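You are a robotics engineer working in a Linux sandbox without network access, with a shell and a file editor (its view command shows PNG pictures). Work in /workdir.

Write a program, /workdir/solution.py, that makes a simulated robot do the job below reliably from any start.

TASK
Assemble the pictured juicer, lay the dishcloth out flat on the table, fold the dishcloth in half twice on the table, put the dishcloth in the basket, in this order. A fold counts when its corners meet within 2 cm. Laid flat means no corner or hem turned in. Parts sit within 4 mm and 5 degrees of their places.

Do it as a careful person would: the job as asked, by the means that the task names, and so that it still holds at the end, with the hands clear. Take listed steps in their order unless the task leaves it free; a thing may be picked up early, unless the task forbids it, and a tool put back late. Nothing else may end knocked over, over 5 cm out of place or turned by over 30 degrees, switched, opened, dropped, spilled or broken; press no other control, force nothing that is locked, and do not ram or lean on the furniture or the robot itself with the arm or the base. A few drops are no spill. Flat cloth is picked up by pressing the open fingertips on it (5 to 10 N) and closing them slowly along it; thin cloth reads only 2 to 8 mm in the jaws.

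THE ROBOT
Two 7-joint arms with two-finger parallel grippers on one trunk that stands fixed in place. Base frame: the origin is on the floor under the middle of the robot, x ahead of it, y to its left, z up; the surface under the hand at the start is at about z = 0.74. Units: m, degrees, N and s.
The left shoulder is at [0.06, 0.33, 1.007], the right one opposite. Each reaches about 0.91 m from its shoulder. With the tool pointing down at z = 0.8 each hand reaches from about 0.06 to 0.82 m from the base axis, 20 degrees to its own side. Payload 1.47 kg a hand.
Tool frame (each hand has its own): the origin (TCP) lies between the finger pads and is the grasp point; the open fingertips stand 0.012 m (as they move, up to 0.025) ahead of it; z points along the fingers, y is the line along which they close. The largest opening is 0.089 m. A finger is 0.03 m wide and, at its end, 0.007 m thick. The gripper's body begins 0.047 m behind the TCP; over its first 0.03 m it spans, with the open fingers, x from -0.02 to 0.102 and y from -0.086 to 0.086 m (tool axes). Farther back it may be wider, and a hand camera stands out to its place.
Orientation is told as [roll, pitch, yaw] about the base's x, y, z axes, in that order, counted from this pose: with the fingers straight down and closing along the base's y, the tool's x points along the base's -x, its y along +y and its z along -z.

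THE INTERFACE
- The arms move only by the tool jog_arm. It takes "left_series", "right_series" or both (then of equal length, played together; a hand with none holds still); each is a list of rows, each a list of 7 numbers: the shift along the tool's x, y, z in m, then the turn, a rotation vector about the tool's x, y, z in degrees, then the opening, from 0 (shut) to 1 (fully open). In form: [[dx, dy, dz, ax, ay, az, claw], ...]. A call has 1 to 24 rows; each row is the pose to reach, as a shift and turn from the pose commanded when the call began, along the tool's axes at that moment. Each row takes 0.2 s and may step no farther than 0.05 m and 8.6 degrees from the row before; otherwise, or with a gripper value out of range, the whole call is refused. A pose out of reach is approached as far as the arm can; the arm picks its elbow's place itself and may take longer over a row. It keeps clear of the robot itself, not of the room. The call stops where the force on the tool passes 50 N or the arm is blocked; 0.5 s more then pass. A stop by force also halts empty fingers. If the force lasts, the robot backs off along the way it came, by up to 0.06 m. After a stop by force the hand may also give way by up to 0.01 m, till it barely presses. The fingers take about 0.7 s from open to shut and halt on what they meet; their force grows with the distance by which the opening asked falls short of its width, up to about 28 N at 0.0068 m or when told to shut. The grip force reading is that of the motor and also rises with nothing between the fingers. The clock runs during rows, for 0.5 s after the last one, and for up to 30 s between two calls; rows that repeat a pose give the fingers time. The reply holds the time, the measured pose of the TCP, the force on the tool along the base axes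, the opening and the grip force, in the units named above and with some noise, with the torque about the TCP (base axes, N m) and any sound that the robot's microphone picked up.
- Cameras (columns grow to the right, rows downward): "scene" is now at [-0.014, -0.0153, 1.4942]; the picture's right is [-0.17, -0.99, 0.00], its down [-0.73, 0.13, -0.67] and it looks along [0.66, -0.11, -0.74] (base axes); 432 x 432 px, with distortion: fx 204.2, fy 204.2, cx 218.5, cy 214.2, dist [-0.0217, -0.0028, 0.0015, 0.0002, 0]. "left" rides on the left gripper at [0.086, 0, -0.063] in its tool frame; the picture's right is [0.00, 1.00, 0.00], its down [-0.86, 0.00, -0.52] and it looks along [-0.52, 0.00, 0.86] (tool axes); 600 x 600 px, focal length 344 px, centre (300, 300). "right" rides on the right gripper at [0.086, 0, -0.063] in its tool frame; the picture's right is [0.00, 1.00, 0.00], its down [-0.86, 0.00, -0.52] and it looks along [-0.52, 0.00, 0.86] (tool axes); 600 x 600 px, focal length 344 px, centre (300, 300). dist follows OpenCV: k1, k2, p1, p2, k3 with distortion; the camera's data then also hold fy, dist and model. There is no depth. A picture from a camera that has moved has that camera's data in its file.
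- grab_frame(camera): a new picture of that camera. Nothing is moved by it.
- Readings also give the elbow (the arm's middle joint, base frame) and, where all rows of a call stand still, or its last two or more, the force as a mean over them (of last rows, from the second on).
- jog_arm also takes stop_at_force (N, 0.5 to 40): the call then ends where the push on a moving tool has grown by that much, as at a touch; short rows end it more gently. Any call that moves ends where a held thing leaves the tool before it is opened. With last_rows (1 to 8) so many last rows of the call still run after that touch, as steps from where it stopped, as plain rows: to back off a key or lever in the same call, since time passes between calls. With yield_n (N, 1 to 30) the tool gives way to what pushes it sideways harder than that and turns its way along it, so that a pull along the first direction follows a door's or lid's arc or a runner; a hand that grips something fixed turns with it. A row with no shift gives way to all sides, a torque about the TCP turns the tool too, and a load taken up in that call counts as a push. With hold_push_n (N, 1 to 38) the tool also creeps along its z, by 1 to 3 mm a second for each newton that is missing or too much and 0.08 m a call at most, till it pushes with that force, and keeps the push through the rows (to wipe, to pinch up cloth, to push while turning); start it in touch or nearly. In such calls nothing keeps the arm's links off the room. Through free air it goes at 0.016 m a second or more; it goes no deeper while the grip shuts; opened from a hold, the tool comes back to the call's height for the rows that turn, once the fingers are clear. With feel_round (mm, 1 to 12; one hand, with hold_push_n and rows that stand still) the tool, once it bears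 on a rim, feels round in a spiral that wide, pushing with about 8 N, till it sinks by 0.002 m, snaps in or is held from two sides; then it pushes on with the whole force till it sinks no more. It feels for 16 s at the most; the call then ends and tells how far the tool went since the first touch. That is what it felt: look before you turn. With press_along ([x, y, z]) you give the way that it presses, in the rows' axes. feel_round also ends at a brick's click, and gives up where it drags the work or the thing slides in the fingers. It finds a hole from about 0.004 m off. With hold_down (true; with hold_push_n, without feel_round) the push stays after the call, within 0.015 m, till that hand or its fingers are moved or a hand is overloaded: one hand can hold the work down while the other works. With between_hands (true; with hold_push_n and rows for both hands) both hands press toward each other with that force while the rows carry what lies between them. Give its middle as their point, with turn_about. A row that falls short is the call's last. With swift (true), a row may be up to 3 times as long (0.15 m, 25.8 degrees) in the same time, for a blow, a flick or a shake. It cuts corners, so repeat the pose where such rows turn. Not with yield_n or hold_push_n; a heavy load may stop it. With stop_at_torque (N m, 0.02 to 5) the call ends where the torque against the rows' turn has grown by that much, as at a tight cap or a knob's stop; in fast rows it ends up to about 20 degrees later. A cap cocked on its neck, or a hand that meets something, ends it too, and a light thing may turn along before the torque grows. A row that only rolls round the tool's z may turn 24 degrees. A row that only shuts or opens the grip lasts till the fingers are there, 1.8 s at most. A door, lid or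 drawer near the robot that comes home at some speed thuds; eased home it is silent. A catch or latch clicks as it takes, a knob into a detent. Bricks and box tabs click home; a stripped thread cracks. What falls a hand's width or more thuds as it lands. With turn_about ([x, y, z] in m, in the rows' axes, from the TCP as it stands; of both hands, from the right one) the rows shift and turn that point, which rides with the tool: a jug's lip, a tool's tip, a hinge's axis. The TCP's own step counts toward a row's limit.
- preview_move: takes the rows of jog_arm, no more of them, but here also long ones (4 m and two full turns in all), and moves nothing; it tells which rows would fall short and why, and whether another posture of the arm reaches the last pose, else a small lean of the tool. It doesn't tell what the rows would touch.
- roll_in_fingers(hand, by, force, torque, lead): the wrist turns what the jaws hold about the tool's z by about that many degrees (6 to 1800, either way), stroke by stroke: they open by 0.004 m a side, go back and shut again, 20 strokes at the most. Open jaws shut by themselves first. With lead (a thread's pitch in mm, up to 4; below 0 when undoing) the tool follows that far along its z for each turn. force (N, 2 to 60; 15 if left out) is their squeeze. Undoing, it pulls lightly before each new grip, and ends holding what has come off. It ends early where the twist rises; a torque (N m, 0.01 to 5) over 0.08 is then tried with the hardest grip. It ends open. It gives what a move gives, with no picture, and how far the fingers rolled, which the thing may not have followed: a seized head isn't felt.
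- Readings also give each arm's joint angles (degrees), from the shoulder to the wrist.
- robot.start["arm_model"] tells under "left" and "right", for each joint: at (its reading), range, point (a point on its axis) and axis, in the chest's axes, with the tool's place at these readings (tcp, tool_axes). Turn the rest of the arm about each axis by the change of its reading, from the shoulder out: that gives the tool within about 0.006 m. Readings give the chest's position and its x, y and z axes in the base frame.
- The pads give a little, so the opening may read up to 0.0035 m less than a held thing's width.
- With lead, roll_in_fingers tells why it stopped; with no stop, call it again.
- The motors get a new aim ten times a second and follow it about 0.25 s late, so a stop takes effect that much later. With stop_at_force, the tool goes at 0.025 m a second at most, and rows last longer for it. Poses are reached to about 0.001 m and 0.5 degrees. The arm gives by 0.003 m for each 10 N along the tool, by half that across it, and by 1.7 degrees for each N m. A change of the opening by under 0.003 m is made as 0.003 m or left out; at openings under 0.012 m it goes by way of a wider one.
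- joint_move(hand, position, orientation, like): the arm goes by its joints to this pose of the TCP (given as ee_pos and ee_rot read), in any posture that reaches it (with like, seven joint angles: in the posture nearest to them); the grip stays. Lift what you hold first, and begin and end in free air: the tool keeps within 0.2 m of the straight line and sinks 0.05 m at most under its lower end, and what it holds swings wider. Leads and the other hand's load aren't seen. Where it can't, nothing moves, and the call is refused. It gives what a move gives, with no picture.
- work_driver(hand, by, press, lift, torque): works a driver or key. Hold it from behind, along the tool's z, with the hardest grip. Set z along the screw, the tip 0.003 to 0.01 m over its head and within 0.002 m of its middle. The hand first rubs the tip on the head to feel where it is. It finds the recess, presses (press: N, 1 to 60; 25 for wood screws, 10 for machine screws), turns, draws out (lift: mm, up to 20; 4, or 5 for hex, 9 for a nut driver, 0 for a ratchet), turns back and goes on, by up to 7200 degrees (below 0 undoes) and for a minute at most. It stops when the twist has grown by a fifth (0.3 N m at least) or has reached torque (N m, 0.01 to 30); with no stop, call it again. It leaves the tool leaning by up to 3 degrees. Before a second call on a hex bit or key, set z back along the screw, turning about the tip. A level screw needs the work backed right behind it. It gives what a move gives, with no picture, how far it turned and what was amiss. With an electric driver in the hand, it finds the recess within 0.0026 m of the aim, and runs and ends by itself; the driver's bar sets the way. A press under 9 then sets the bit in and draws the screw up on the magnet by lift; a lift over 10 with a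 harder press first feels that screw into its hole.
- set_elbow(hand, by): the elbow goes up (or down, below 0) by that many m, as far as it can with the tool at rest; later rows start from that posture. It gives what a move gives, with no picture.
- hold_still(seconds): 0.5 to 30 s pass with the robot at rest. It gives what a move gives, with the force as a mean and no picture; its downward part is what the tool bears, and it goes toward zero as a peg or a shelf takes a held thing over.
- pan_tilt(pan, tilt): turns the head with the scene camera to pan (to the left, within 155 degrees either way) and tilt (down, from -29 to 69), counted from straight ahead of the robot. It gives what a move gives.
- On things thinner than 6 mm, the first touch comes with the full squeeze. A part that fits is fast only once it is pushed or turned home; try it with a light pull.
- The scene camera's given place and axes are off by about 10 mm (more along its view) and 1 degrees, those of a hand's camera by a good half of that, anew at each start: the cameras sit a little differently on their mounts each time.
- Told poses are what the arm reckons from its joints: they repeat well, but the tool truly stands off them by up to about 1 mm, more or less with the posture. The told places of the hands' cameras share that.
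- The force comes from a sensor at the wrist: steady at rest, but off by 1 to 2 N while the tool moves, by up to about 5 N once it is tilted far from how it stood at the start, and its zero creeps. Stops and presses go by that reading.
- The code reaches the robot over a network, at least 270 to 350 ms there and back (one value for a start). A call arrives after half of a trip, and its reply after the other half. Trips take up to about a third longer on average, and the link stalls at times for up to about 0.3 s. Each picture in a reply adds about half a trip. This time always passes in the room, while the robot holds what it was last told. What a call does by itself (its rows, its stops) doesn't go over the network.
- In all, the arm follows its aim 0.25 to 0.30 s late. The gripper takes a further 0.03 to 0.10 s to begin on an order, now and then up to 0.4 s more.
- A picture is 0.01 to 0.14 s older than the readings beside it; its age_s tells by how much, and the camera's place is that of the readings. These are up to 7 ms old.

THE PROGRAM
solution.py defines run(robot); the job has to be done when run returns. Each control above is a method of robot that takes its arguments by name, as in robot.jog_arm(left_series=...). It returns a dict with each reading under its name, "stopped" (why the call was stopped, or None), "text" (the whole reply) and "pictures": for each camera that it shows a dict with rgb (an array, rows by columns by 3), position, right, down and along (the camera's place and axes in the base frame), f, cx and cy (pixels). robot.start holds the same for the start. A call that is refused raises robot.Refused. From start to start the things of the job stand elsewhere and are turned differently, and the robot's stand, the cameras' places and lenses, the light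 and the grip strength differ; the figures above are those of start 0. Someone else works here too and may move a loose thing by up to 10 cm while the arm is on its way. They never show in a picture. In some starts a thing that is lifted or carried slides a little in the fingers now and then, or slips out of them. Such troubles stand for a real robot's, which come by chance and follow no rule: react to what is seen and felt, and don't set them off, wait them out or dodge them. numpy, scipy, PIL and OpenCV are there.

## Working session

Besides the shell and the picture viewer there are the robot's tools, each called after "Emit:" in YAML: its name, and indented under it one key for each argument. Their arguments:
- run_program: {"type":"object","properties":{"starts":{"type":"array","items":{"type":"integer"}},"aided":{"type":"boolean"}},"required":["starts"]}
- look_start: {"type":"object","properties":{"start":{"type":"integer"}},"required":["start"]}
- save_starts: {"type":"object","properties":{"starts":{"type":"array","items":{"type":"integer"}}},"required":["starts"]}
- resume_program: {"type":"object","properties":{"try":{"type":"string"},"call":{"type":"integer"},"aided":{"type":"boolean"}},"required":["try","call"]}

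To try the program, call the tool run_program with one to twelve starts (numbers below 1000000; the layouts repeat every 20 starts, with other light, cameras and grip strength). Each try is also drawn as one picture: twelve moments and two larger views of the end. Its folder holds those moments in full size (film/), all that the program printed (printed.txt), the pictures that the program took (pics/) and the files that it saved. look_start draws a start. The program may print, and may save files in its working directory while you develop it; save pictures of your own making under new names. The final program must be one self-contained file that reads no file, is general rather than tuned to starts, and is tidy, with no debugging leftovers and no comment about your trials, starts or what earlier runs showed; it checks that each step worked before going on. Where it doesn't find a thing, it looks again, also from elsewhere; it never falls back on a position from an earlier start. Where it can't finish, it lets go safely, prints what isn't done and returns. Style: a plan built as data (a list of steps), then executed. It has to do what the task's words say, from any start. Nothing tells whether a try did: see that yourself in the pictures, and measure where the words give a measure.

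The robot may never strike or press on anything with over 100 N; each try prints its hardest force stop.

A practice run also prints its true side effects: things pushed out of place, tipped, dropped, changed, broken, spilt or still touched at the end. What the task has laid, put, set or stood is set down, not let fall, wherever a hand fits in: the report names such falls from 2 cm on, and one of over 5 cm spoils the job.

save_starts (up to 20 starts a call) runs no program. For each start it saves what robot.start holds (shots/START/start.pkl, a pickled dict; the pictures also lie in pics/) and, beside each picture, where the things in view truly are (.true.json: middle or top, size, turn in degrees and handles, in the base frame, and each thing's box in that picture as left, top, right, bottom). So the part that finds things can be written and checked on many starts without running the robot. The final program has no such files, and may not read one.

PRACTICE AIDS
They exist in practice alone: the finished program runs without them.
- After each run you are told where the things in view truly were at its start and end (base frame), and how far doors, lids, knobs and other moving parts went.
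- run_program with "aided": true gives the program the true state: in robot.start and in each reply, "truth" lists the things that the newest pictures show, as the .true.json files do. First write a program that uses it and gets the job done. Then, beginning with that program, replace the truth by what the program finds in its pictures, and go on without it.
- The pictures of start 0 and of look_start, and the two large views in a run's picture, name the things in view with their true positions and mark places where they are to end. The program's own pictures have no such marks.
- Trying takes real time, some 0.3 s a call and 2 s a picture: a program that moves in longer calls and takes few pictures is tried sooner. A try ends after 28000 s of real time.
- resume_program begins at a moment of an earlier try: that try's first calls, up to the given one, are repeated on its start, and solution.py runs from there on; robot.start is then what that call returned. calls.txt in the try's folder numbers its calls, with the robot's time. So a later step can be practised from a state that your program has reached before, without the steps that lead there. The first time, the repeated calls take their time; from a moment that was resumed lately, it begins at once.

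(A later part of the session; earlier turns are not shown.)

Emit:
run_program:
  starts: [183,212,213,214,215,216,217,218,219,220,221,223]

```text
start 183: the program ran to its end; ended at 1212 s after 553 calls; force stops 0; side effects: none; picture: runs/066_start183/film.png
truly, at the start (base frame, m): juicer stand middle [0.431, 0.0, 0.754], turned -69.0 degrees; juice cup middle [0.583, 0.385, 0.781], turned 10.0 degrees; pip strainer middle [0.388, 0.391, 0.757], turned 116.0 degrees; pulp sieve middle [0.639, 0.078, 0.753], turned -153.0 degrees; lemon cone middle [0.47, 0.26, 0.771], turned -90.0 degrees; dust dome middle [0.587, 0.24, 0.778], turned -90.0 degrees; lime cone middle [0.41, 0.212, 0.761], turned -90.0 degrees; dome grip middle [0.375, 0.276, 0.755], turned -90.0 degrees; dishcloth middle [0.461, -0.316, 0.755], its own corners [[0.603, -0.265, 0.741], [0.547, -0.415, 0.741], [0.363, -0.303, 0.744], [0.382, -0.164, 0.741]], 42% lying open; table top [0.685, 0.215, 0.74], turned 90.0 degrees; linen tray top [0.8, -0.346, 0.745], turned -98.0 degrees; draining tray middle [0.495, 0.312, 0.746], turned -90.0 degrees; basket middle [0.8, -0.346, 0.76], turned -98.0 degrees
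truly, at the end (base frame, m): juicer stand middle [0.431, 0.0, 0.754], turned -69.0 degrees; juice cup middle [0.432, -0.016, 0.793], turned -88.0 degrees; pip strainer middle [0.432, 0.002, 0.832], turned 12.0 degrees; pulp sieve middle [0.639, 0.078, 0.753], turned -153.0 degrees; lemon cone middle [0.47, 0.26, 0.771], turned -90.0 degrees; dust dome middle [0.587, 0.24, 0.778], turned -90.0 degrees; lime cone middle [0.41, 0.212, 0.761], turned -90.0 degrees; dome grip middle [0.375, 0.276, 0.755], turned -90.0 degrees; dishcloth middle [0.461, -0.316, 0.755], its own corners [[0.603, -0.265, 0.741], [0.547, -0.415, 0.741], [0.363, -0.303, 0.744], [0.382, -0.164, 0.741]], 42% lying open; table top [0.685, 0.215, 0.74], turned 90.0 degrees; linen tray top [0.8, -0.346, 0.745], turned -98.0 degrees; draining tray middle [0.495, 0.312, 0.746], turned -90.0 degrees; leaflet middle [0.815, 0.07, 0.873], turned -90.0 degrees
could not fit the strainer: the cup is not to be seen standing anywhere
could not fit the strainer: the strainer is not to be seen standing anywhere
could not fit the strainer: the strainer is not to be seen standing anywhere
could not fit the strainer: the strainer is not to be seen standing anywhere
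could not fit the strainer: the strainer is not to be seen standing anywhere
could not fit the strainer: the strainer is not to be seen standing anywhere
could not fit the strainer: the strainer is not to be seen standing anywhere
could not fit the strainer: the strainer is not to be seen standing anywhere
could not fit the strainer: the strainer is not to be seen standing anywhere
not done: fit the strainer; fit the sieve; fit the lime cone; fit the lemon cone; fit the dome; fit the grip; find the dishcloth and the basket; lay the dishcloth out flat; fold the dishcloth once; turn the dishcloth to the table's edge; fold the dishcloth again; put the dishcloth in the basket; slide the basket back; take the hands clear

start 212: the program ran to its end; ended at 875 s after 377 calls; force stops 0; side effects: none; picture: runs/066_start212/film.png
truly, at the start (base frame, m): juicer stand middle [0.337, -0.003, 0.754], turned -83.0 degrees; juice cup middle [0.523, 0.33, 0.781], turned 10.0 degrees; pip strainer middle [0.347, 0.324, 0.757], turned -90.0 degrees; pulp sieve middle [0.51, 0.025, 0.753], turned 112.0 degrees; lemon cone middle [0.411, 0.204, 0.771], turned -90.0 degrees; dust dome middle [0.528, 0.185, 0.778], turned -90.0 degrees; lime cone middle [0.351, 0.156, 0.761], turned -90.0 degrees; dome grip middle [0.315, 0.219, 0.755], turned -90.0 degrees; dishcloth middle [0.414, -0.378, 0.75], its own corners [[0.549, -0.38, 0.741], [0.46, -0.517, 0.741], [0.3, -0.353, 0.741], [0.391, -0.206, 0.741]], 44% lying open; table top [0.635, 0.165, 0.74], turned 90.0 degrees; linen tray top [0.819, -0.398, 0.745], turned -94.0 degrees; draining tray middle [0.435, 0.256, 0.746], turned -90.0 degrees
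truly, at the end (base frame, m): juicer stand middle [0.337, -0.003, 0.754], turned -83.0 degrees; juice cup middle [0.337, -0.021, 0.793], turned -89.0 degrees; pip strainer middle [0.336, -0.004, 0.832], turned -173.0 degrees; pulp sieve middle [0.336, -0.002, 0.836], turned 97.0 degrees; lemon cone middle [0.336, -0.004, 0.85], turned -29.0 degrees; dust dome middle [0.336, -0.005, 0.869], turned -164.0 degrees; dome grip middle [0.336, -0.005, 0.902], turned -149.0 degrees; dishcloth middle [0.817, -0.391, 0.748], its own corners [[0.745, -0.297, 0.747], [0.749, -0.293, 0.748], [0.747, -0.298, 0.749], [0.745, -0.301, 0.746]], 25% lying open; table top [0.635, 0.165, 0.74], turned 90.0 degrees; linen tray top [0.819, -0.402, 0.745], turned -93.0 degrees
done

start 213: the program ran to its end; ended at 910 s after 384 calls; force stops 0; side effects: none; picture: runs/066_start213/film.png
truly, at the start (base frame, m): juicer stand middle [0.338, 0.189, 0.754], turned -56.0 degrees; juice cup middle [0.517, 0.537, 0.781], turned 9.0 degrees; pip strainer middle [0.341, 0.534, 0.757], turned -91.0 degrees; pulp sieve middle [0.567, 0.174, 0.753], turned -163.0 degrees; lemon cone middle [0.402, 0.414, 0.771], turned -91.0 degrees; dust dome middle [0.519, 0.392, 0.778], turned -91.0 degrees; lime cone middle [0.342, 0.366, 0.761], turned -91.0 degrees; dome grip middle [0.308, 0.431, 0.755], turned -91.0 degrees; dishcloth middle [0.429, -0.123, 0.754], its own corners [[0.557, -0.08, 0.741], [0.528, -0.253, 0.741], [0.331, -0.115, 0.741], [0.354, 0.039, 0.741]], 46% lying open; table top [0.635, 0.365, 0.74], turned 90.0 degrees; linen tray top [0.777, -0.225, 0.745], turned -116.0 degrees; draining tray middle [0.428, 0.465, 0.746], turned -91.0 degrees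; leaflet middle [0.761, 0.226, 0.873], turned -87.0 degrees; basket middle [0.777, -0.225, 0.76], turned -116.0 degrees
truly, at the end (base frame, m): juicer stand middle [0.338, 0.189, 0.754], turned -56.0 degrees; juice cup middle [0.329, 0.204, 0.793], turned 119.0 degrees; pip strainer middle [0.337, 0.188, 0.832], turned -2.0 degrees; pulp sieve middle [0.338, 0.187, 0.836], turned 119.0 degrees; lemon cone middle [0.338, 0.188, 0.85], turned -106.0 degrees; dust dome middle [0.338, 0.187, 0.869], turned 13.0 degrees; dome grip middle [0.338, 0.187, 0.902], turned 14.0 degrees; dishcloth middle [0.782, -0.217, 0.749], its own corners [[0.768, -0.101, 0.748], [0.768, -0.101, 0.75], [0.766, -0.1, 0.751], [0.763, -0.102, 0.746]], 27% lying open; table top [0.635, 0.365, 0.74], turned 90.0 degrees; linen tray top [0.777, -0.225, 0.745], turned -117.0 degrees; draining tray middle [0.428, 0.465, 0.746], turned -91.0 degrees
done

start 214: the program ran to its end; ended at 942 s after 414 calls; force stops 0; side effects: none; picture: runs/066_start214/film.png
truly, at the start (base frame, m): juicer stand middle [0.407, -0.016, 0.754], turned 102.0 degrees; juice cup middle [0.572, 0.338, 0.781], turned 15.0 degrees; pip strainer middle [0.397, 0.317, 0.757], turned -85.0 degrees; pulp sieve middle [0.581, 0.02, 0.753], turned 16.0 degrees; lemon cone middle [0.47, 0.203, 0.771], turned -85.0 degrees; dust dome middle [0.588, 0.193, 0.778], turned -85.0 degrees; lime cone middle [0.415, 0.15, 0.761], turned -85.0 degrees; dome grip middle [0.374, 0.211, 0.755], turned -85.0 degrees; dishcloth middle [0.469, -0.451, 0.752], its own corners [[0.62, -0.45, 0.741], [0.521, -0.569, 0.742], [0.386, -0.416, 0.741], [0.437, -0.276, 0.741]], 43% lying open; table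 top [0.685, 0.165, 0.74], turned 90.0 degrees; linen tray top [0.869, -0.412, 0.745], turned -61.0 degrees; draining tray middle [0.491, 0.257, 0.746], turned -85.0 degrees
truly, at the end (base frame, m): juicer stand middle [0.407, -0.016, 0.754], turned 102.0 degrees; juice cup middle [0.409, -0.034, 0.793], turned -88.0 degrees; pip strainer middle [0.408, -0.015, 0.832], turned -168.0 degrees; pulp sieve middle [0.408, -0.014, 0.836], turned 93.0 degrees; lemon cone middle [0.408, -0.015, 0.85], turned -17.0 degrees; dust dome middle [0.409, -0.016, 0.869], turned -159.0 degrees; dome grip middle [0.409, -0.016, 0.902], turned -159.0 degrees; dishcloth middle [0.852, -0.41, 0.751], its own corners [[0.746, -0.37, 0.746], [0.748, -0.367, 0.754], [0.744, -0.363, 0.751], [0.744, -0.366, 0.75]], 26% lying open; table top [0.685, 0.165, 0.74], turned 90.0 degrees; linen tray top [0.866, -0.412, 0.745], turned -61.0 degrees
done

start 215: the program ran to its end; ended at 1083 s after 471 calls; force stops 0; side effects: none; picture: runs/066_start215/film.png
truly, at the start (base frame, m): juicer stand middle [0.445, 0.125, 0.754], turned 157.0 degrees; juice cup middle [0.583, 0.485, 0.781], turned 10.0 degrees; pip strainer middle [0.407, 0.48, 0.757], turned -90.0 degrees; pulp sieve middle [0.608, 0.15, 0.753], turned 68.0 degrees; lemon cone middle [0.47, 0.36, 0.771], turned -90.0 degrees; dust dome middle [0.587, 0.34, 0.778], turned -90.0 degrees; lime cone middle [0.41, 0.312, 0.761], turned -90.0 degrees; dome grip middle [0.375, 0.376, 0.755], turned -90.0 degrees; dishcloth middle [0.495, -0.279, 0.757], its own corners [[0.625, -0.249, 0.741], [0.574, -0.412, 0.741], [0.396, -0.264, 0.743], [0.439, -0.12, 0.741]], 39% lying open; table top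 [0.685, 0.315, 0.74], turned 90.0 degrees; linen tray top [0.882, -0.25, 0.745], turned -74.0 degrees; draining tray middle [0.495, 0.412, 0.746], turned -90.0 degrees; leaflet middle [0.819, 0.159, 0.873], turned -87.0 degrees
truly, at the end (base frame, m): juicer stand middle [0.445, 0.125, 0.754], turned 157.0 degrees; juice cup middle [0.445, 0.107, 0.793], turned -88.0 degrees; pip strainer middle [0.446, 0.125, 0.832], turned 149.0 degrees; pulp sieve middle [0.446, 0.124, 0.836], turned 89.0 degrees; lemon cone middle [0.446, 0.125, 0.85], turned 47.0 degrees; dust dome middle [0.446, 0.124, 0.869], turned -177.0 degrees; dome grip middle [0.446, 0.124, 0.902], turned 167.0 degrees; dishcloth middle [0.88, -0.243, 0.749], its own corners [[0.779, -0.183, 0.748], [0.78, -0.178, 0.748], [0.781, -0.18, 0.756], [0.784, -0.186, 0.746]], 27% lying open; table top [0.685, 0.315, 0.74], turned 90.0 degrees; linen tray top [0.883, -0.247, 0.745], turned -72.0 degrees; draining tray middle [0.495, 0.412, 0.746], turned -90.0 degrees
done

start 216: the program ran to its end; ended at 991 s after 421 calls; force stops 0; side effects: none; picture: runs/066_start216/film.png
truly, at the start (base frame, m): juicer stand middle [0.491, 0.149, 0.754], turned -65.0 degrees; juice cup middle [0.602, 0.499, 0.781], turned 83.0 degrees; pip strainer middle [0.458, 0.508, 0.757], turned 8.0 degrees; pulp sieve middle [0.663, 0.125, 0.753], turned -31.0 degrees; lemon cone middle [0.517, 0.365, 0.771], turned -92.0 degrees; dust dome middle [0.634, 0.34, 0.778], turned -92.0 degrees; lime cone middle [0.456, 0.319, 0.761], turned -92.0 degrees; dome grip middle [0.423, 0.384, 0.755], turned -92.0 degrees; dishcloth middle [0.53, -0.284, 0.754], its own corners [[0.666,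 -0.26, 0.741], [0.625, -0.404, 0.741], [0.438, -0.269, 0.745], [0.462, -0.117, 0.741]], 41% lying open; table top [0.735, 0.315, 0.74], turned 90.0 degrees; linen tray top [0.838, -0.242, 0.745], turned -81.0 degrees; draining tray middle [0.544, 0.416, 0.746], turned -92.0 degrees
truly, at the end (base frame, m): juicer stand middle [0.491, 0.149, 0.754], turned -65.0 degrees; juice cup middle [0.491, 0.13, 0.793], turned -89.0 degrees; pip strainer middle [0.491, 0.147, 0.832], turned -111.0 degrees; pulp sieve middle [0.491, 0.146, 0.836], turned -88.0 degrees; lemon cone middle [0.491, 0.148, 0.85], turned 45.0 degrees; dust dome middle [0.491, 0.146, 0.869], turned 179.0 degrees; dome grip middle [0.491, 0.146, 0.902], turned 166.0 degrees; dishcloth middle [0.829, -0.231, 0.751], its own corners [[0.742, -0.159, 0.746], [0.748, -0.151, 0.753], [0.749, -0.147, 0.751], [0.749, -0.149, 0.749]], 26% lying open; table top [0.735, 0.315, 0.74], turned 90.0 degrees; linen tray top [0.838, -0.237, 0.745], turned -81.0 degrees
done

start 217: the program ran to its end; ended at 1002 s after 406 calls; force stops 0; side effects: none; picture: runs/066_start217/film.png
truly, at the start (base frame, m): juicer stand middle [0.384, 0.125, 0.754], turned 45.0 degrees; juice cup middle [0.514, 0.482, 0.781], turned 7.0 degrees; pip strainer middle [0.338, 0.485, 0.757], turned -93.0 degrees; pulp sieve middle [0.588, 0.129, 0.753], turned -86.0 degrees; lemon cone middle [0.395, 0.362, 0.771], turned -93.0 degrees; dust dome middle [0.511, 0.337, 0.778], turned -93.0 degrees; lime cone middle [0.333, 0.317, 0.761], turned -93.0 degrees; dome grip middle [0.301, 0.383, 0.755], turned -93.0 degrees; dishcloth middle [0.438, -0.283, 0.753], its own corners [[0.568, -0.22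, 0.741], [0.539, -0.374, 0.741], [0.32, -0.308, 0.749], [0.337, -0.144, 0.741]], 42% lying open; table top [0.635, 0.315, 0.74], turned 90.0 degrees; linen tray top [0.811, -0.249, 0.745], turned -94.0 degrees; draining tray middle [0.423, 0.413, 0.746], turned -93.0 degrees; leaflet middle [0.758, 0.159, 0.873], turned -91.0 degrees
truly, at the end (base frame, m): juicer stand middle [0.384, 0.124, 0.754], turned 45.0 degrees; juice cup middle [0.388, 0.106, 0.793], turned -81.0 degrees; pip strainer middle [0.386, 0.123, 0.832], turned 175.0 degrees; pulp sieve middle [0.387, 0.123, 0.836], turned -64.0 degrees; lemon cone middle [0.387, 0.123, 0.85], turned 51.0 degrees; dust dome middle [0.387, 0.123, 0.869], turned -179.0 degrees; dome grip middle [0.387, 0.123, 0.902], turned 164.0 degrees; dishcloth middle [0.804, -0.243, 0.749], its own corners [[0.732, -0.152, 0.747], [0.737, -0.148, 0.748], [0.735, -0.147, 0.749], [0.73, -0.154, 0.746]], 27% lying open; table top [0.635, 0.315, 0.74], turned 90.0 degrees; linen tray top [0.811, -0.248, 0.745], turned -93.0 degrees; draining tray middle [0.423, 0.413, 0.746], turned -93.0 degrees
done

start 218: the program ran to its end; ended at 926 s after 399 calls; force stops 0; side effects: none; picture: runs/066_start218/film.png
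truly, at the start (base frame, m): juicer stand middle [0.344, 0.033, 0.754], turned 21.0 degrees; juice cup middle [0.468, 0.388, 0.781], turned 16.0 degrees; pip strainer middle [0.294, 0.366, 0.757], turned -84.0 degrees; pulp sieve middle [0.536, 0.076, 0.753], turned -172.0 degrees; lemon cone middle [0.368, 0.253, 0.771], turned -84.0 degrees; dust dome middle [0.487, 0.244, 0.778], turned -84.0 degrees; lime cone middle [0.313, 0.199, 0.761], turned -84.0 degrees; dome grip middle [0.272, 0.259, 0.755], turned -84.0 degrees; dishcloth middle [0.384, -0.302, 0.754], its own corners [[0.512, -0.281, 0.741], [0.455, -0.418, 0.741], [0.273, -0.28, 0.741], [0.315, -0.13, 0.741]], 46% lying open; table top [0.585, 0.215, 0.74], turned 90.0 degrees; linen tray top [0.789, -0.352, 0.745], turned -82.0 degrees; draining tray middle [0.388, 0.307, 0.746], turned -84.0 degrees; leaflet middle [0.715, 0.07, 0.873], turned -90.0 degrees
truly, at the end (base frame, m): juicer stand middle [0.344, 0.033, 0.754], turned 21.0 degrees; juice cup middle [0.346, 0.015, 0.793], turned -88.0 degrees; pip strainer middle [0.346, 0.033, 0.832], turned 173.0 degrees; pulp sieve middle [0.345, 0.033, 0.836], turned -88.0 degrees; lemon cone middle [0.346, 0.032, 0.85], turned -22.0 degrees; dust dome middle [0.346, 0.032, 0.869], turned -157.0 degrees; dome grip middle [0.346, 0.032, 0.902], turned -159.0 degrees; dishcloth middle [0.786, -0.346, 0.749], its own corners [[0.698, -0.269, 0.749], [0.7, -0.267, 0.749], [0.698, -0.268, 0.751], [0.701, -0.272, 0.746]], 27% lying open; table top [0.585, 0.215, 0.74], turned 90.0 degrees; linen tray top [0.79, -0.351, 0.745], turned -81.0 degrees
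done

start 219: the program ran to its end; ended at 928 s after 393 calls; force stops 0; side effects: none; picture: runs/066_start219/film.png
truly, at the start (base frame, m): juicer stand middle [0.413, 0.077, 0.754], turned -124.0 degrees; juice cup middle [0.533, 0.435, 0.781], turned 10.0 degrees; pip strainer middle [0.357, 0.43, 0.757], turned -90.0 degrees; pulp sieve middle [0.576, 0.105, 0.753], turned 104.0 degrees; lemon cone middle [0.42, 0.31, 0.771], turned -90.0 degrees; dust dome middle [0.537, 0.29, 0.778], turned -90.0 degrees; lime cone middle [0.36, 0.262, 0.761], turned -90.0 degrees; dome grip middle [0.325, 0.326, 0.755], turned -90.0 degrees; dishcloth middle [0.445, -0.348, 0.752], its own corners [[0.573, -0.275, 0.741], [0.535, -0.451, 0.741], [0.328, -0.372, 0.741], [0.359, -0.2, 0.741]], 45% lying open; table top [0.635, 0.265, 0.74], turned 90.0 degrees; linen tray top [0.683, -0.264, 0.745], turned -93.0 degrees; draining tray middle [0.445, 0.362, 0.746], turned -90.0 degrees; leaflet middle [0.765, 0.131, 0.873], turned -87.0 degrees
truly, at the end (base frame, m): juicer stand middle [0.413, 0.077, 0.754], turned -124.0 degrees; juice cup middle [0.414, 0.058, 0.793], turned -90.0 degrees; pip strainer middle [0.415, 0.076, 0.832], turned 166.0 degrees; pulp sieve middle [0.416, 0.076, 0.836], turned 90.0 degrees; lemon cone middle [0.415, 0.075, 0.85], turned 46.0 degrees; dust dome middle [0.416, 0.077, 0.869], turned 179.0 degrees; dome grip middle [0.416, 0.077, 0.902], turned -179.0 degrees; dishcloth middle [0.683, -0.26, 0.749], its own corners [[0.615, -0.164, 0.748], [0.619, -0.162, 0.748], [0.616, -0.161, 0.75], [0.616, -0.166, 0.746]], 26% lying open; table top [0.635, 0.265, 0.74], turned 90.0 degrees; linen tray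 top [0.685, -0.267, 0.745], turned -93.0 degrees; draining tray middle [0.445, 0.362, 0.746], turned -90.0 degrees
done

start 220: the program ran to its end; ended at 955 s after 417 calls; force stops 0; side effects: none; picture: runs/066_start220/film.png
truly, at the start (base frame, m): juicer stand middle [0.383, -0.042, 0.754], turned -106.0 degrees; juice cup middle [0.483, 0.335, 0.781], turned 10.0 degrees; pip strainer middle [0.307, 0.33, 0.757], turned -90.0 degrees; pulp sieve middle [0.546, 0.028, 0.753], turned 111.0 degrees; lemon cone middle [0.37, 0.21, 0.771], turned -90.0 degrees; dust dome middle [0.487, 0.19, 0.778], turned -90.0 degrees; lime cone middle [0.31, 0.162, 0.761], turned -90.0 degrees; dome grip middle [0.275, 0.226, 0.755], turned -90.0 degrees; dishcloth middle [0.365, -0.425, 0.756], its own corners [[0.492, -0.39, 0.741], [0.434, -0.548, 0.741], [0.263, -0.408, 0.741], [0.329, -0.265, 0.741]], 42% lying open; table top [0.585, 0.165, 0.74], turned 90.0 degrees; linen tray top [0.771, -0.402, 0.745], turned -116.0 degrees; leaflet middle [0.715, 0.02, 0.873], turned -90.0 degrees; draining tray middle [0.395, 0.262, 0.746], turned -90.0 degrees
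truly, at the end (base frame, m): juicer stand middle [0.383, -0.042, 0.754], turned -106.0 degrees; juice cup middle [0.388, -0.06, 0.793], turned -80.0 degrees; pip strainer middle [0.385, -0.043, 0.832], turned -162.0 degrees; pulp sieve middle [0.385, -0.044, 0.836], turned -73.0 degrees; lemon cone middle [0.385, -0.044, 0.85], turned 159.0 degrees; dust dome middle [0.385, -0.045, 0.869], turned -164.0 degrees; dome grip middle [0.385, -0.045, 0.902], turned -150.0 degrees; dishcloth middle [0.77, -0.394, 0.748], its own corners [[0.745, -0.281, 0.747], [0.744, -0.279, 0.749], [0.741, -0.281, 0.754], [0.742, -0.282, 0.746]], 27% lying open; table top [0.585, 0.165, 0.74], turned 90.0 degrees; linen tray top [0.771, -0.405, 0.745], turned -117.0 degrees
done

start 221: the program ran to its end; ended at 3447 s after 1444 calls; force stops 2, the hardest at 50 N; side effects: none; picture: runs/066_start221/film.png
truly, at the start (base frame, m): juicer stand middle [0.459, 0.149, 0.754], turned 21.0 degrees; juice cup middle [0.63, 0.479, 0.781], turned 11.0 degrees; pip strainer middle [0.454, 0.47, 0.757], turned -89.0 degrees; pulp sieve middle [0.651, 0.135, 0.753], turned 15.0 degrees; lemon cone middle [0.52, 0.352, 0.771], turned -89.0 degrees; dust dome middle [0.638, 0.334, 0.778], turned -89.0 degrees; lime cone middle [0.461, 0.302, 0.761], turned -89.0 degrees; dome grip middle [0.425, 0.365, 0.755], turned -89.0 degrees; dishcloth middle [0.515, -0.263, 0.755], its own corners [[0.676, -0.249, 0.741], [0.618, -0.372, 0.741], [0.367, -0.291, 0.741], [0.464, -0.093, 0.741]], 44% lying open; table top [0.735, 0.315, 0.74], turned 90.0 degrees; linen tray top [0.839, -0.284, 0.745], turned -103.0 degrees; draining tray middle [0.544, 0.404, 0.746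], turned -89.0 degrees
truly, at the end (base frame, m): juicer stand middle [0.459, 0.149, 0.754], turned 21.0 degrees; juice cup middle [0.46, 0.132, 0.793], turned -86.0 degrees; pip strainer middle [0.459, 0.15, 0.832], turned 173.0 degrees; pulp sieve middle [0.46, 0.149, 0.836], turned 94.0 degrees; lemon cone middle [0.459, 0.149, 0.85], turned 51.0 degrees; dust dome middle [0.46, 0.15, 0.869], turned -171.0 degrees; dome grip middle [0.46, 0.15, 0.902], turned -174.0 degrees; dishcloth middle [0.49, -0.236, 0.742], its own corners [[0.35, -0.437, 0.743], [0.344, -0.046, 0.756], [0.632, -0.036, 0.748], [0.64, -0.427, 0.747]], 100% lying open; table top [0.735, 0.315, 0.74], turned 90.0 degrees; linen tray top [0.875, -0.287, 0.745], turned -102.0 degrees
could not put the dishcloth in the basket: a hand is held up with the dishcloth
could not put the dishcloth in the basket: a hand is held up with the dishcloth
could not lay the dishcloth out flat: the dishcloth does not lie flat
could not lay the dishcloth out flat: the dishcloth does not lie flat
could not lay the dishcloth out flat: the dishcloth does not lie flat
could not lay the dishcloth out flat: the dishcloth does not lie flat
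could not lay the dishcloth out flat: the dishcloth does not lie flat
could not lay the dishcloth out flat: the dishcloth does not lie flat
could not lay the dishcloth out flat: the dishcloth does not lie flat
not done: lay the dishcloth out flat; fold the dishcloth once; turn the dishcloth to the table's edge; fold the dishcloth again; put the dishcloth in the basket; slide the basket back; take the hands clear

start 223: the program ran to its end; ended at 863 s after 378 calls; force stops 0; side effects: none; picture: runs/066_start223/film.png
truly, at the start (base frame, m): juicer stand middle [0.431, 0.0, 0.754], turned -69.0 degrees; juice cup middle [0.583, 0.385, 0.781], turned 10.0 degrees; pip strainer middle [0.388, 0.391, 0.757], turned 116.0 degrees; pulp sieve middle [0.639, 0.078, 0.753], turned -153.0 degrees; lemon cone middle [0.47, 0.26, 0.771], turned -90.0 degrees; dust dome middle [0.587, 0.24, 0.778], turned -90.0 degrees; lime cone middle [0.41, 0.212, 0.761], turned -90.0 degrees; dome grip middle [0.375, 0.276, 0.755], turned -90.0 degrees; dishcloth middle [0.461, -0.316, 0.755], its own corners [[0.603, -0.265, 0.741], [0.547, -0.415, 0.741], [0.363, -0.303, 0.744], [0.382, -0.164, 0.741]], 42% lying open; table top [0.685, 0.215, 0.74], turned 90.0 degrees; linen tray top [0.8, -0.346, 0.745], turned -98.0 degrees; draining tray middle [0.495, 0.312, 0.746], turned -90.0 degrees; basket middle [0.8, -0.346, 0.76], turned -98.0 degrees
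truly, at the end (base frame, m): juicer stand middle [0.431, 0.0, 0.754], turned -69.0 degrees; juice cup middle [0.432, -0.018, 0.793], turned -88.0 degrees; pip strainer middle [0.432, -0.001, 0.832], turned 12.0 degrees; pulp sieve middle [0.433, 0.0, 0.836], turned -89.0 degrees; lemon cone middle [0.432, -0.001, 0.85], turned -29.0 degrees; dust dome middle [0.432, -0.002, 0.869], turned -163.0 degrees; dome grip middle [0.432, -0.002, 0.902], turned -164.0 degrees; dishcloth middle [0.802, -0.335, 0.749], its own corners [[0.747, -0.232, 0.748], [0.749, -0.23, 0.749], [0.747, -0.234, 0.757], [0.743, -0.237, 0.746]], 26% lying open; table top [0.685, 0.215, 0.74], turned 90.0 degrees; linen tray top [0.805, -0.346, 0.745], turned -99.0 degrees
done
```

```bash
cd /workdir; cp solution.py dev/sol_066.py; cat dev/ulooks.py dev/uend.py; for s in 183 212 213 214 215 216 217 218 219 220 221 223; do stat -c '%y %n' runs/066_start$s/calls.txt; done; ls runs/066_start183/pics | grep png | head -40 | tr '\n' ' '; grep -n "" runs/066_start183/calls.txt | sed -n 40,110p | cut -c1-150
```

```text
"""ulooks.py RUN START [first last]: outlines of all look() pairs of an unaided run (top-down), with frame measures"""
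exec(open('/workdir/dev/env.py').read())
def pairs(d):
    F=files(d,'right'); cam=camera(d,'right',10); P=[json.load(open(f[:-4]+'.json')) for f in F]; out=[]
    for i in range(11,len(F)):
        a,b=P[i-1],P[i]; sl=lambda p:np.degrees(np.arctan2(p['along'][0],-p['along'][2]))
        if min(a['position'][2],b['position'][2])>1.1 and abs(sl(a)+15)<3 and abs(sl(b)+31)<3: out.append(('look',F[i-1],F[i]))
        elif min(a['position'][2],b['position'][2])>1.1 and abs(sl(a)-10)<3 and abs(sl(b)-15)<3: out.append(('basket',F[i-1],F[i]))
    return cam,out
num=lambda f:int(os.path.basename(f).split('_')[0])
if __name__=='__main__':
    d=f'/workdir/runs/{int(sys.argv[1]):03d}_start{sys.argv[2]}'; lo,hi=map(int,sys.argv[3:5]) if len(sys.argv)>3 else (0,9999)
    cam,out=pairs(d); ims=[]
    for kind,a,b in out:
        if kind!='look' or not lo<=num(b)<=hi: continue
        V=[View(load(f),*cam) for f in (a,b)]
        try: O=Outline(V,(0.45,-0.35))
        except Trouble: continue
        im=draw_outline(O,V[0],half=0.33,step=0.33/200,centre=np.array([0.5,-0.4]))
        cv2.putText(im,'%d %.2f'%(num(b),O.openness),(5,16),0,.6,(255,255,255),2); ims.append(im)
        try: print(num(b),'%.2f'%O.openness,O.centre.round(3),'sides',(1000*np.linalg.norm(O.sides,axis=1)).round(),'cuts',(1000*O.cuts).round(),'askew %.0f'%O.askew,[c.round(3).tolist() for c in O.frame])
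        except Trouble: print(num(b),'%.2f'%O.openness)
    sheet(ims,cols=5 if len(ims)>8 else 4,size=300 if len(ims)>8 else 340)
"""uend.py RUN STARTS: last table look and in-basket look of unaided runs"""
exec(open('/workdir/dev/ulooks.py').read().replace("__name__=='__main__'","False"))
ims=[]
for s in sys.argv[2:]:
    d=f'/workdir/runs/{int(sys.argv[1]):03d}_start{s}'; cam,out=pairs(d)
    looks=[i for i,o in enumerate(out) if o[0]=='look']
    for i in [looks[-2],looks[-1],len(out)-1]:
        kind,a,b=out[i]; V=[View(load(f),*cam) for f in (a,b)]
        z=TABLE+0.002 if kind=='look' else BASKET_FLOOR+0.003
        O=Outline(V,(0.55,-0.35),z=z); half=max(0.14,np.ptp(O.points,axis=0).max()*0.6)
        im=draw_outline(O,V[0],half=half,step=half/200); cv2.putText(im,'%s %d %s'%(s,num(b),kind),(5,16),0,.6,(255,255,255),2); ims.append(im)
        try: print(s,num(b),kind,'sides',(1000*np.linalg.norm(O.sides,axis=1)).round(),'cuts',(1000*O.cuts).round(),'raised %.1f'%(1000*O.raised.max()))
        except Trouble: pass
sheet(ims,cols=3 if len(ims)<10 else 6,size=400 if len(ims)<10 else 260)
1970-01-01 00:00:00.000000000 +0000 runs/066_start183/calls.txt
1970-01-01 00:00:00.000000000 +0000 runs/066_start212/calls.txt
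1970-01-01 00:00:00.000000000 +0000 runs/066_start213/calls.txt
1970-01-01 00:00:00.000000000 +0000 runs/066_start214/calls.txt
1970-01-01 00:00:00.000000000 +0000 runs/066_start215/calls.txt
1970-01-01 00:00:00.000000000 +0000 runs/066_start216/calls.txt
1970-01-01 00:00:00.000000000 +0000 runs/066_start217/calls.txt
1970-01-01 00:00:00.000000000 +0000 runs/066_start218/calls.txt
1970-01-01 00:00:00.000000000 +0000 runs/066_start219/calls.txt
1970-01-01 00:00:00.000000000 +0000 runs/066_start220/calls.txt
1970-01-01 00:00:00.000000000 +0000 runs/066_start221/calls.txt
1970-01-01 00:00:00.000000000 +0000 runs/066_start223/calls.txt
000_left.png 000_right.png 000_scene.png 005_left.png 007_left.png 010_left.png 012_left.png 015_left.png 018_left.png 022_left.png 025_left.png 027_left.png 030_left.png 032_left.png 047_left.png 050_left.png 052_left.png 067_left.png 072_left.png 074_left.png 076_left.png 079_left.png 081_left.png 084_left.png 088_left.png 091_left.png 093_left.png 095_left.png 098_left.png 101_left.png 105_left.png 108_left.png 110_left.png 112_left.png 115_left.png 118_left.png 122_left.png 124_left.png 127_left.png 129_left.png 40:40 93.1 s grab_frame
41:41 94.9 s jog_arm
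42:42 96.9 s jog_arm
43:43 99.8 s jog_arm
44:44 101.3 s jog_arm
45:45 106.2 s jog_arm
46:46 108.1 s jog_arm
47:47 109.3 s joint_move
48:48 110.8 s jog_arm
49:49 112.2 s jog_arm
50:50 115.7 s jog_arm
51:51 116.0 s grab_frame
52:52 117.3 s joint_move
53:53 119.5 s jog_arm
54:54 122.8 s joint_move
55:55 123.2 s grab_frame
56:56 125.0 s joint_move
57:57 125.5 s grab_frame
58:58 128.4 s joint_move
59:59 128.7 s grab_frame
60:60 131.6 s joint_move
61:61 131.9 s grab_frame
62:62 134.1 s joint_move
63:63 134.4 s grab_frame
64:64 145.1 s jog_arm
65:65 145.4 s grab_frame
66:66 146.7 s joint_move
67:67 148.9 s jog_arm
68:68 152.3 s joint_move
69:69 152.6 s grab_frame
70:70 154.5 s joint_move
71:71 154.8 s grab_frame
72:72 157.8 s joint_move
73:73 158.2 s grab_frame
74:74 161.0 s joint_move
75:75 161.3 s grab_frame
76:76 163.6 s joint_move
77:77 163.9 s grab_frame
78:78 176.7 s jog_arm
79:79 177.0 s grab_frame
80:80 178.4 s joint_move
81:81 180.5 s jog_arm
82:82 184.0 s joint_move
83:83 184.3 s grab_frame
84:84 186.9 s joint_move
85:85 187.2 s grab_frame
86:86 191.0 s joint_move
87:87 191.3 s grab_frame
88:88 194.1 s joint_move
89:89 194.5 s grab_frame
90:90 196.7 s joint_move
91:91 197.1 s grab_frame
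92:92 210.2 s jog_arm
93:93 210.5 s grab_frame
94:94 211.9 s joint_move
95:95 214.0 s jog_arm
96:96 217.5 s joint_move
97:97 217.9 s grab_frame
98:98 220.4 s joint_move
99:99 220.7 s grab_frame
100:100 224.5 s joint_move
101:101 224.9 s grab_frame
102:102 227.7 s joint_move
103:103 228.1 s grab_frame
104:104 230.3 s joint_move
105:105 230.6 s grab_frame
106:106 242.2 s jog_arm
107:107 242.5 s grab_frame
108:108 243.9 s joint_move
109:109 246.2 s jog_arm
110:110 249.8 s joint_move
```

```bash
cd /workdir && cat dev/env.py | head -60; ls runs/066_start183/pics | grep json | head -30 | tr '\n' ' '; sed -n 1,40p runs/066_start183/calls.txt | tr '\n' ';'; python3 - <<'E'
import cv2,glob,numpy as np
F=sorted(glob.glob('/workdir/runs/066_start183/pics/*_left.png'))
F=[f for f in F if 20<int(f.split('/')[-1][:3])<95][:12]
ims=[]
for f in F:
    im=cv2.resize(cv2.imread(f),(400,400)); cv2.putText(im,f.split('/')[-1][:3],(5,20),0,.7,(0,0,255),2); ims.append(im)
cv2.imwrite('/workdir/v/m.png',np.vstack([np.hstack(ims[i:i+4]) for i in (0,4,8)]))
E
```

```text
import glob, json, os, pickle, sys, time
for _f in sorted(glob.glob('/workdir/src/*.py')): exec(compile(open(_f).read(),_f,'exec'))
def log(*a): pass
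class SPY:
    foot=staticmethod(lambda p:None)
np.set_printoptions(precision=4,suppress=True,linewidth=170)
def load(f):
    p={k:(np.array(v) if isinstance(v,list) else v) for k,v in json.load(open(f[:-4]+'.json')).items()}
    p['rgb']=np.ascontiguousarray(cv2.imread(f)[:,:,::-1]); return p
def files(d,h): return [f for f in sorted(glob.glob(d+f'/pics/*_{h}.png'),key=lambda s:int(os.path.basename(s).split('_')[0])) if not os.path.basename(f).startswith('000_')]
def camera(d,h,n=5):
    if os.path.exists(d+'/cameras.pkl'):
        c=pickle.load(open(d+'/cameras.pkl','rb'))
        if h in c: return c[h]
    c=f'/workdir/dev/cache/{os.path.basename(d)}_{h}.pkl'
    if not os.path.exists(c):
        pics=[load(f) for f in files(d,h)[:n]]; pickle.dump((fit_mount(pics),colour_cast(pics)),open(c,'wb'))
    return pickle.load(open(c,'rb'))
def views(d,h):
    c=camera(d,h); return [View(load(f),*c) for f in files(d,h)]
def sheet(ims,out='/workdir/v/m.png',cols=4,size=None):
    ims=[np.ascontiguousarray(i if i.ndim==3 else np.dstack([i]*3)).astype(np.uint8) for i in ims]
    if size: ims=[cv2.resize(i,(size,int(size*i.shape[0]/i.shape[1])),interpolation=cv2.INTER_AREA if size<i.shape[1] else cv2.INTER_CUBIC) for i in ims]
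    H=max(i.shape[0] for i in ims); W=max(i.shape[1] for i in ims)
    ims=[np.pad(i,((0,H-i.shape[0]),(0,W-i.shape[1]),(0,0))) for i in ims]
    cols=min(cols,len(ims))
    while len(ims)%cols: ims.append(ims[0]*0)
    cv2.imwrite(out,np.vstack([np.hstack(ims[i:i+cols]) for i in range(0,len(ims),cols)])[:,:,::-1])
NAMES={'stand':'juicer stand','cup':'juice cup','strainer':'pip strainer','sieve':'pulp sieve','lime':'lime cone','lemon':'lemon cone','dome':'dust dome','grip':'dome grip'}
def true_foot(t):
    c=np.array([*t['centre'][:2],t['foot_top_z'][0]])
    if t['name']=='juice cup': c[:2]-=0.018*toward(t['yaw'])
    return c

def truth0(d):
    T={}
    for n,tr,*_ in pickle.load(open(d+'/truth.pkl','rb')):
        for t in tr: T.setdefault(t['name'],t)
    return T
KEY={p:NAMES[p.name.split()[0]] for p in PARTS}
if os.path.exists('/workdir/v/m.png'): os.remove('/workdir/v/m.png')
def draw_outline(O,view,half=0.25,step=0.0012,truth=None,centre=None):
    g=Map(O.centre if centre is None else centre,half,step); im=np.clip(g.of(view,view.rgb,0.742)[::-1,::-1]*1.25,0,255).astype(np.uint8).copy()
    P=lambda p:tuple(int(round(v)) for v in (g.xy.shape[0]-1-(np.array(p[:2])-g.origin)/g.step)[::-1])
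    for p,r in zip(O.points,O.raised): cv2.circle(im,P(p),0,(255,255,0) if r<0.004 else (0,0,255),-1)
    for c in O.corners:
        cv2.line(im,P(c.place),P(c.place+.03*c.onward),(0,255,0),1); cv2.line(im,P(c.place),P(c.place+.03*c.backward),(255,255,255),1); cv2.putText(im,'%.2f'%c.quality,P(c.place),0,.5,(0,0,0),2)
    for i,c in enumerate(truth or []): cv2.circle(im,P(c),3,(0,255,255),1)
    return im
000_left.json 000_right.json 000_scene.json 005_left.json 007_left.json 010_left.json 012_left.json 015_left.json 018_left.json 022_left.json 025_left.json 027_left.json 030_left.json 032_left.json 047_left.json 050_left.json 052_left.json 067_left.json 072_left.json 074_left.json 076_left.json 079_left.json 081_left.json 084_left.json 088_left.json 091_left.json 093_left.json 095_left.json 098_left.json 101_left.json 1 1.8 s jog_arm;2 5.2 s joint_move;3 7.2 s joint_move;4 7.5 s grab_frame;5 9.2 s joint_move;6 9.6 s grab_frame;7 12.6 s joint_move;8 12.9 s grab_frame;9 15.7 s joint_move;10 16.0 s grab_frame;11 18.2 s joint_move;12 18.5 s grab_frame;13 30.9 s jog_arm;14 31.2 s grab_frame;15 37.3 s jog_arm;16 40.4 s jog_arm;17 40.7 s grab_frame;18 46.1 s jog_arm;19 46.4 s grab_frame;20 48.4 s jog_arm;21 48.7 s grab_frame;22 52.6 s jog_arm;23 53.0 s grab_frame;24 57.4 s jog_arm;25 57.7 s grab_frame;26 59.4 s jog_arm;27 61.7 s jog_arm;28 64.6 s jog_arm;29 66.1 s jog_arm;30 71.1 s jog_arm;31 72.3 s jog_arm;32 76.0 s jog_arm;33 77.7 s jog_arm;34 79.0 s jog_arm;35 82.3 s jog_arm;36 82.7 s grab_frame;37 88.8 s jog_arm;38 89.1 s grab_frame;39 92.8 s jog_arm;40 93.1 s grab_frame;
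```

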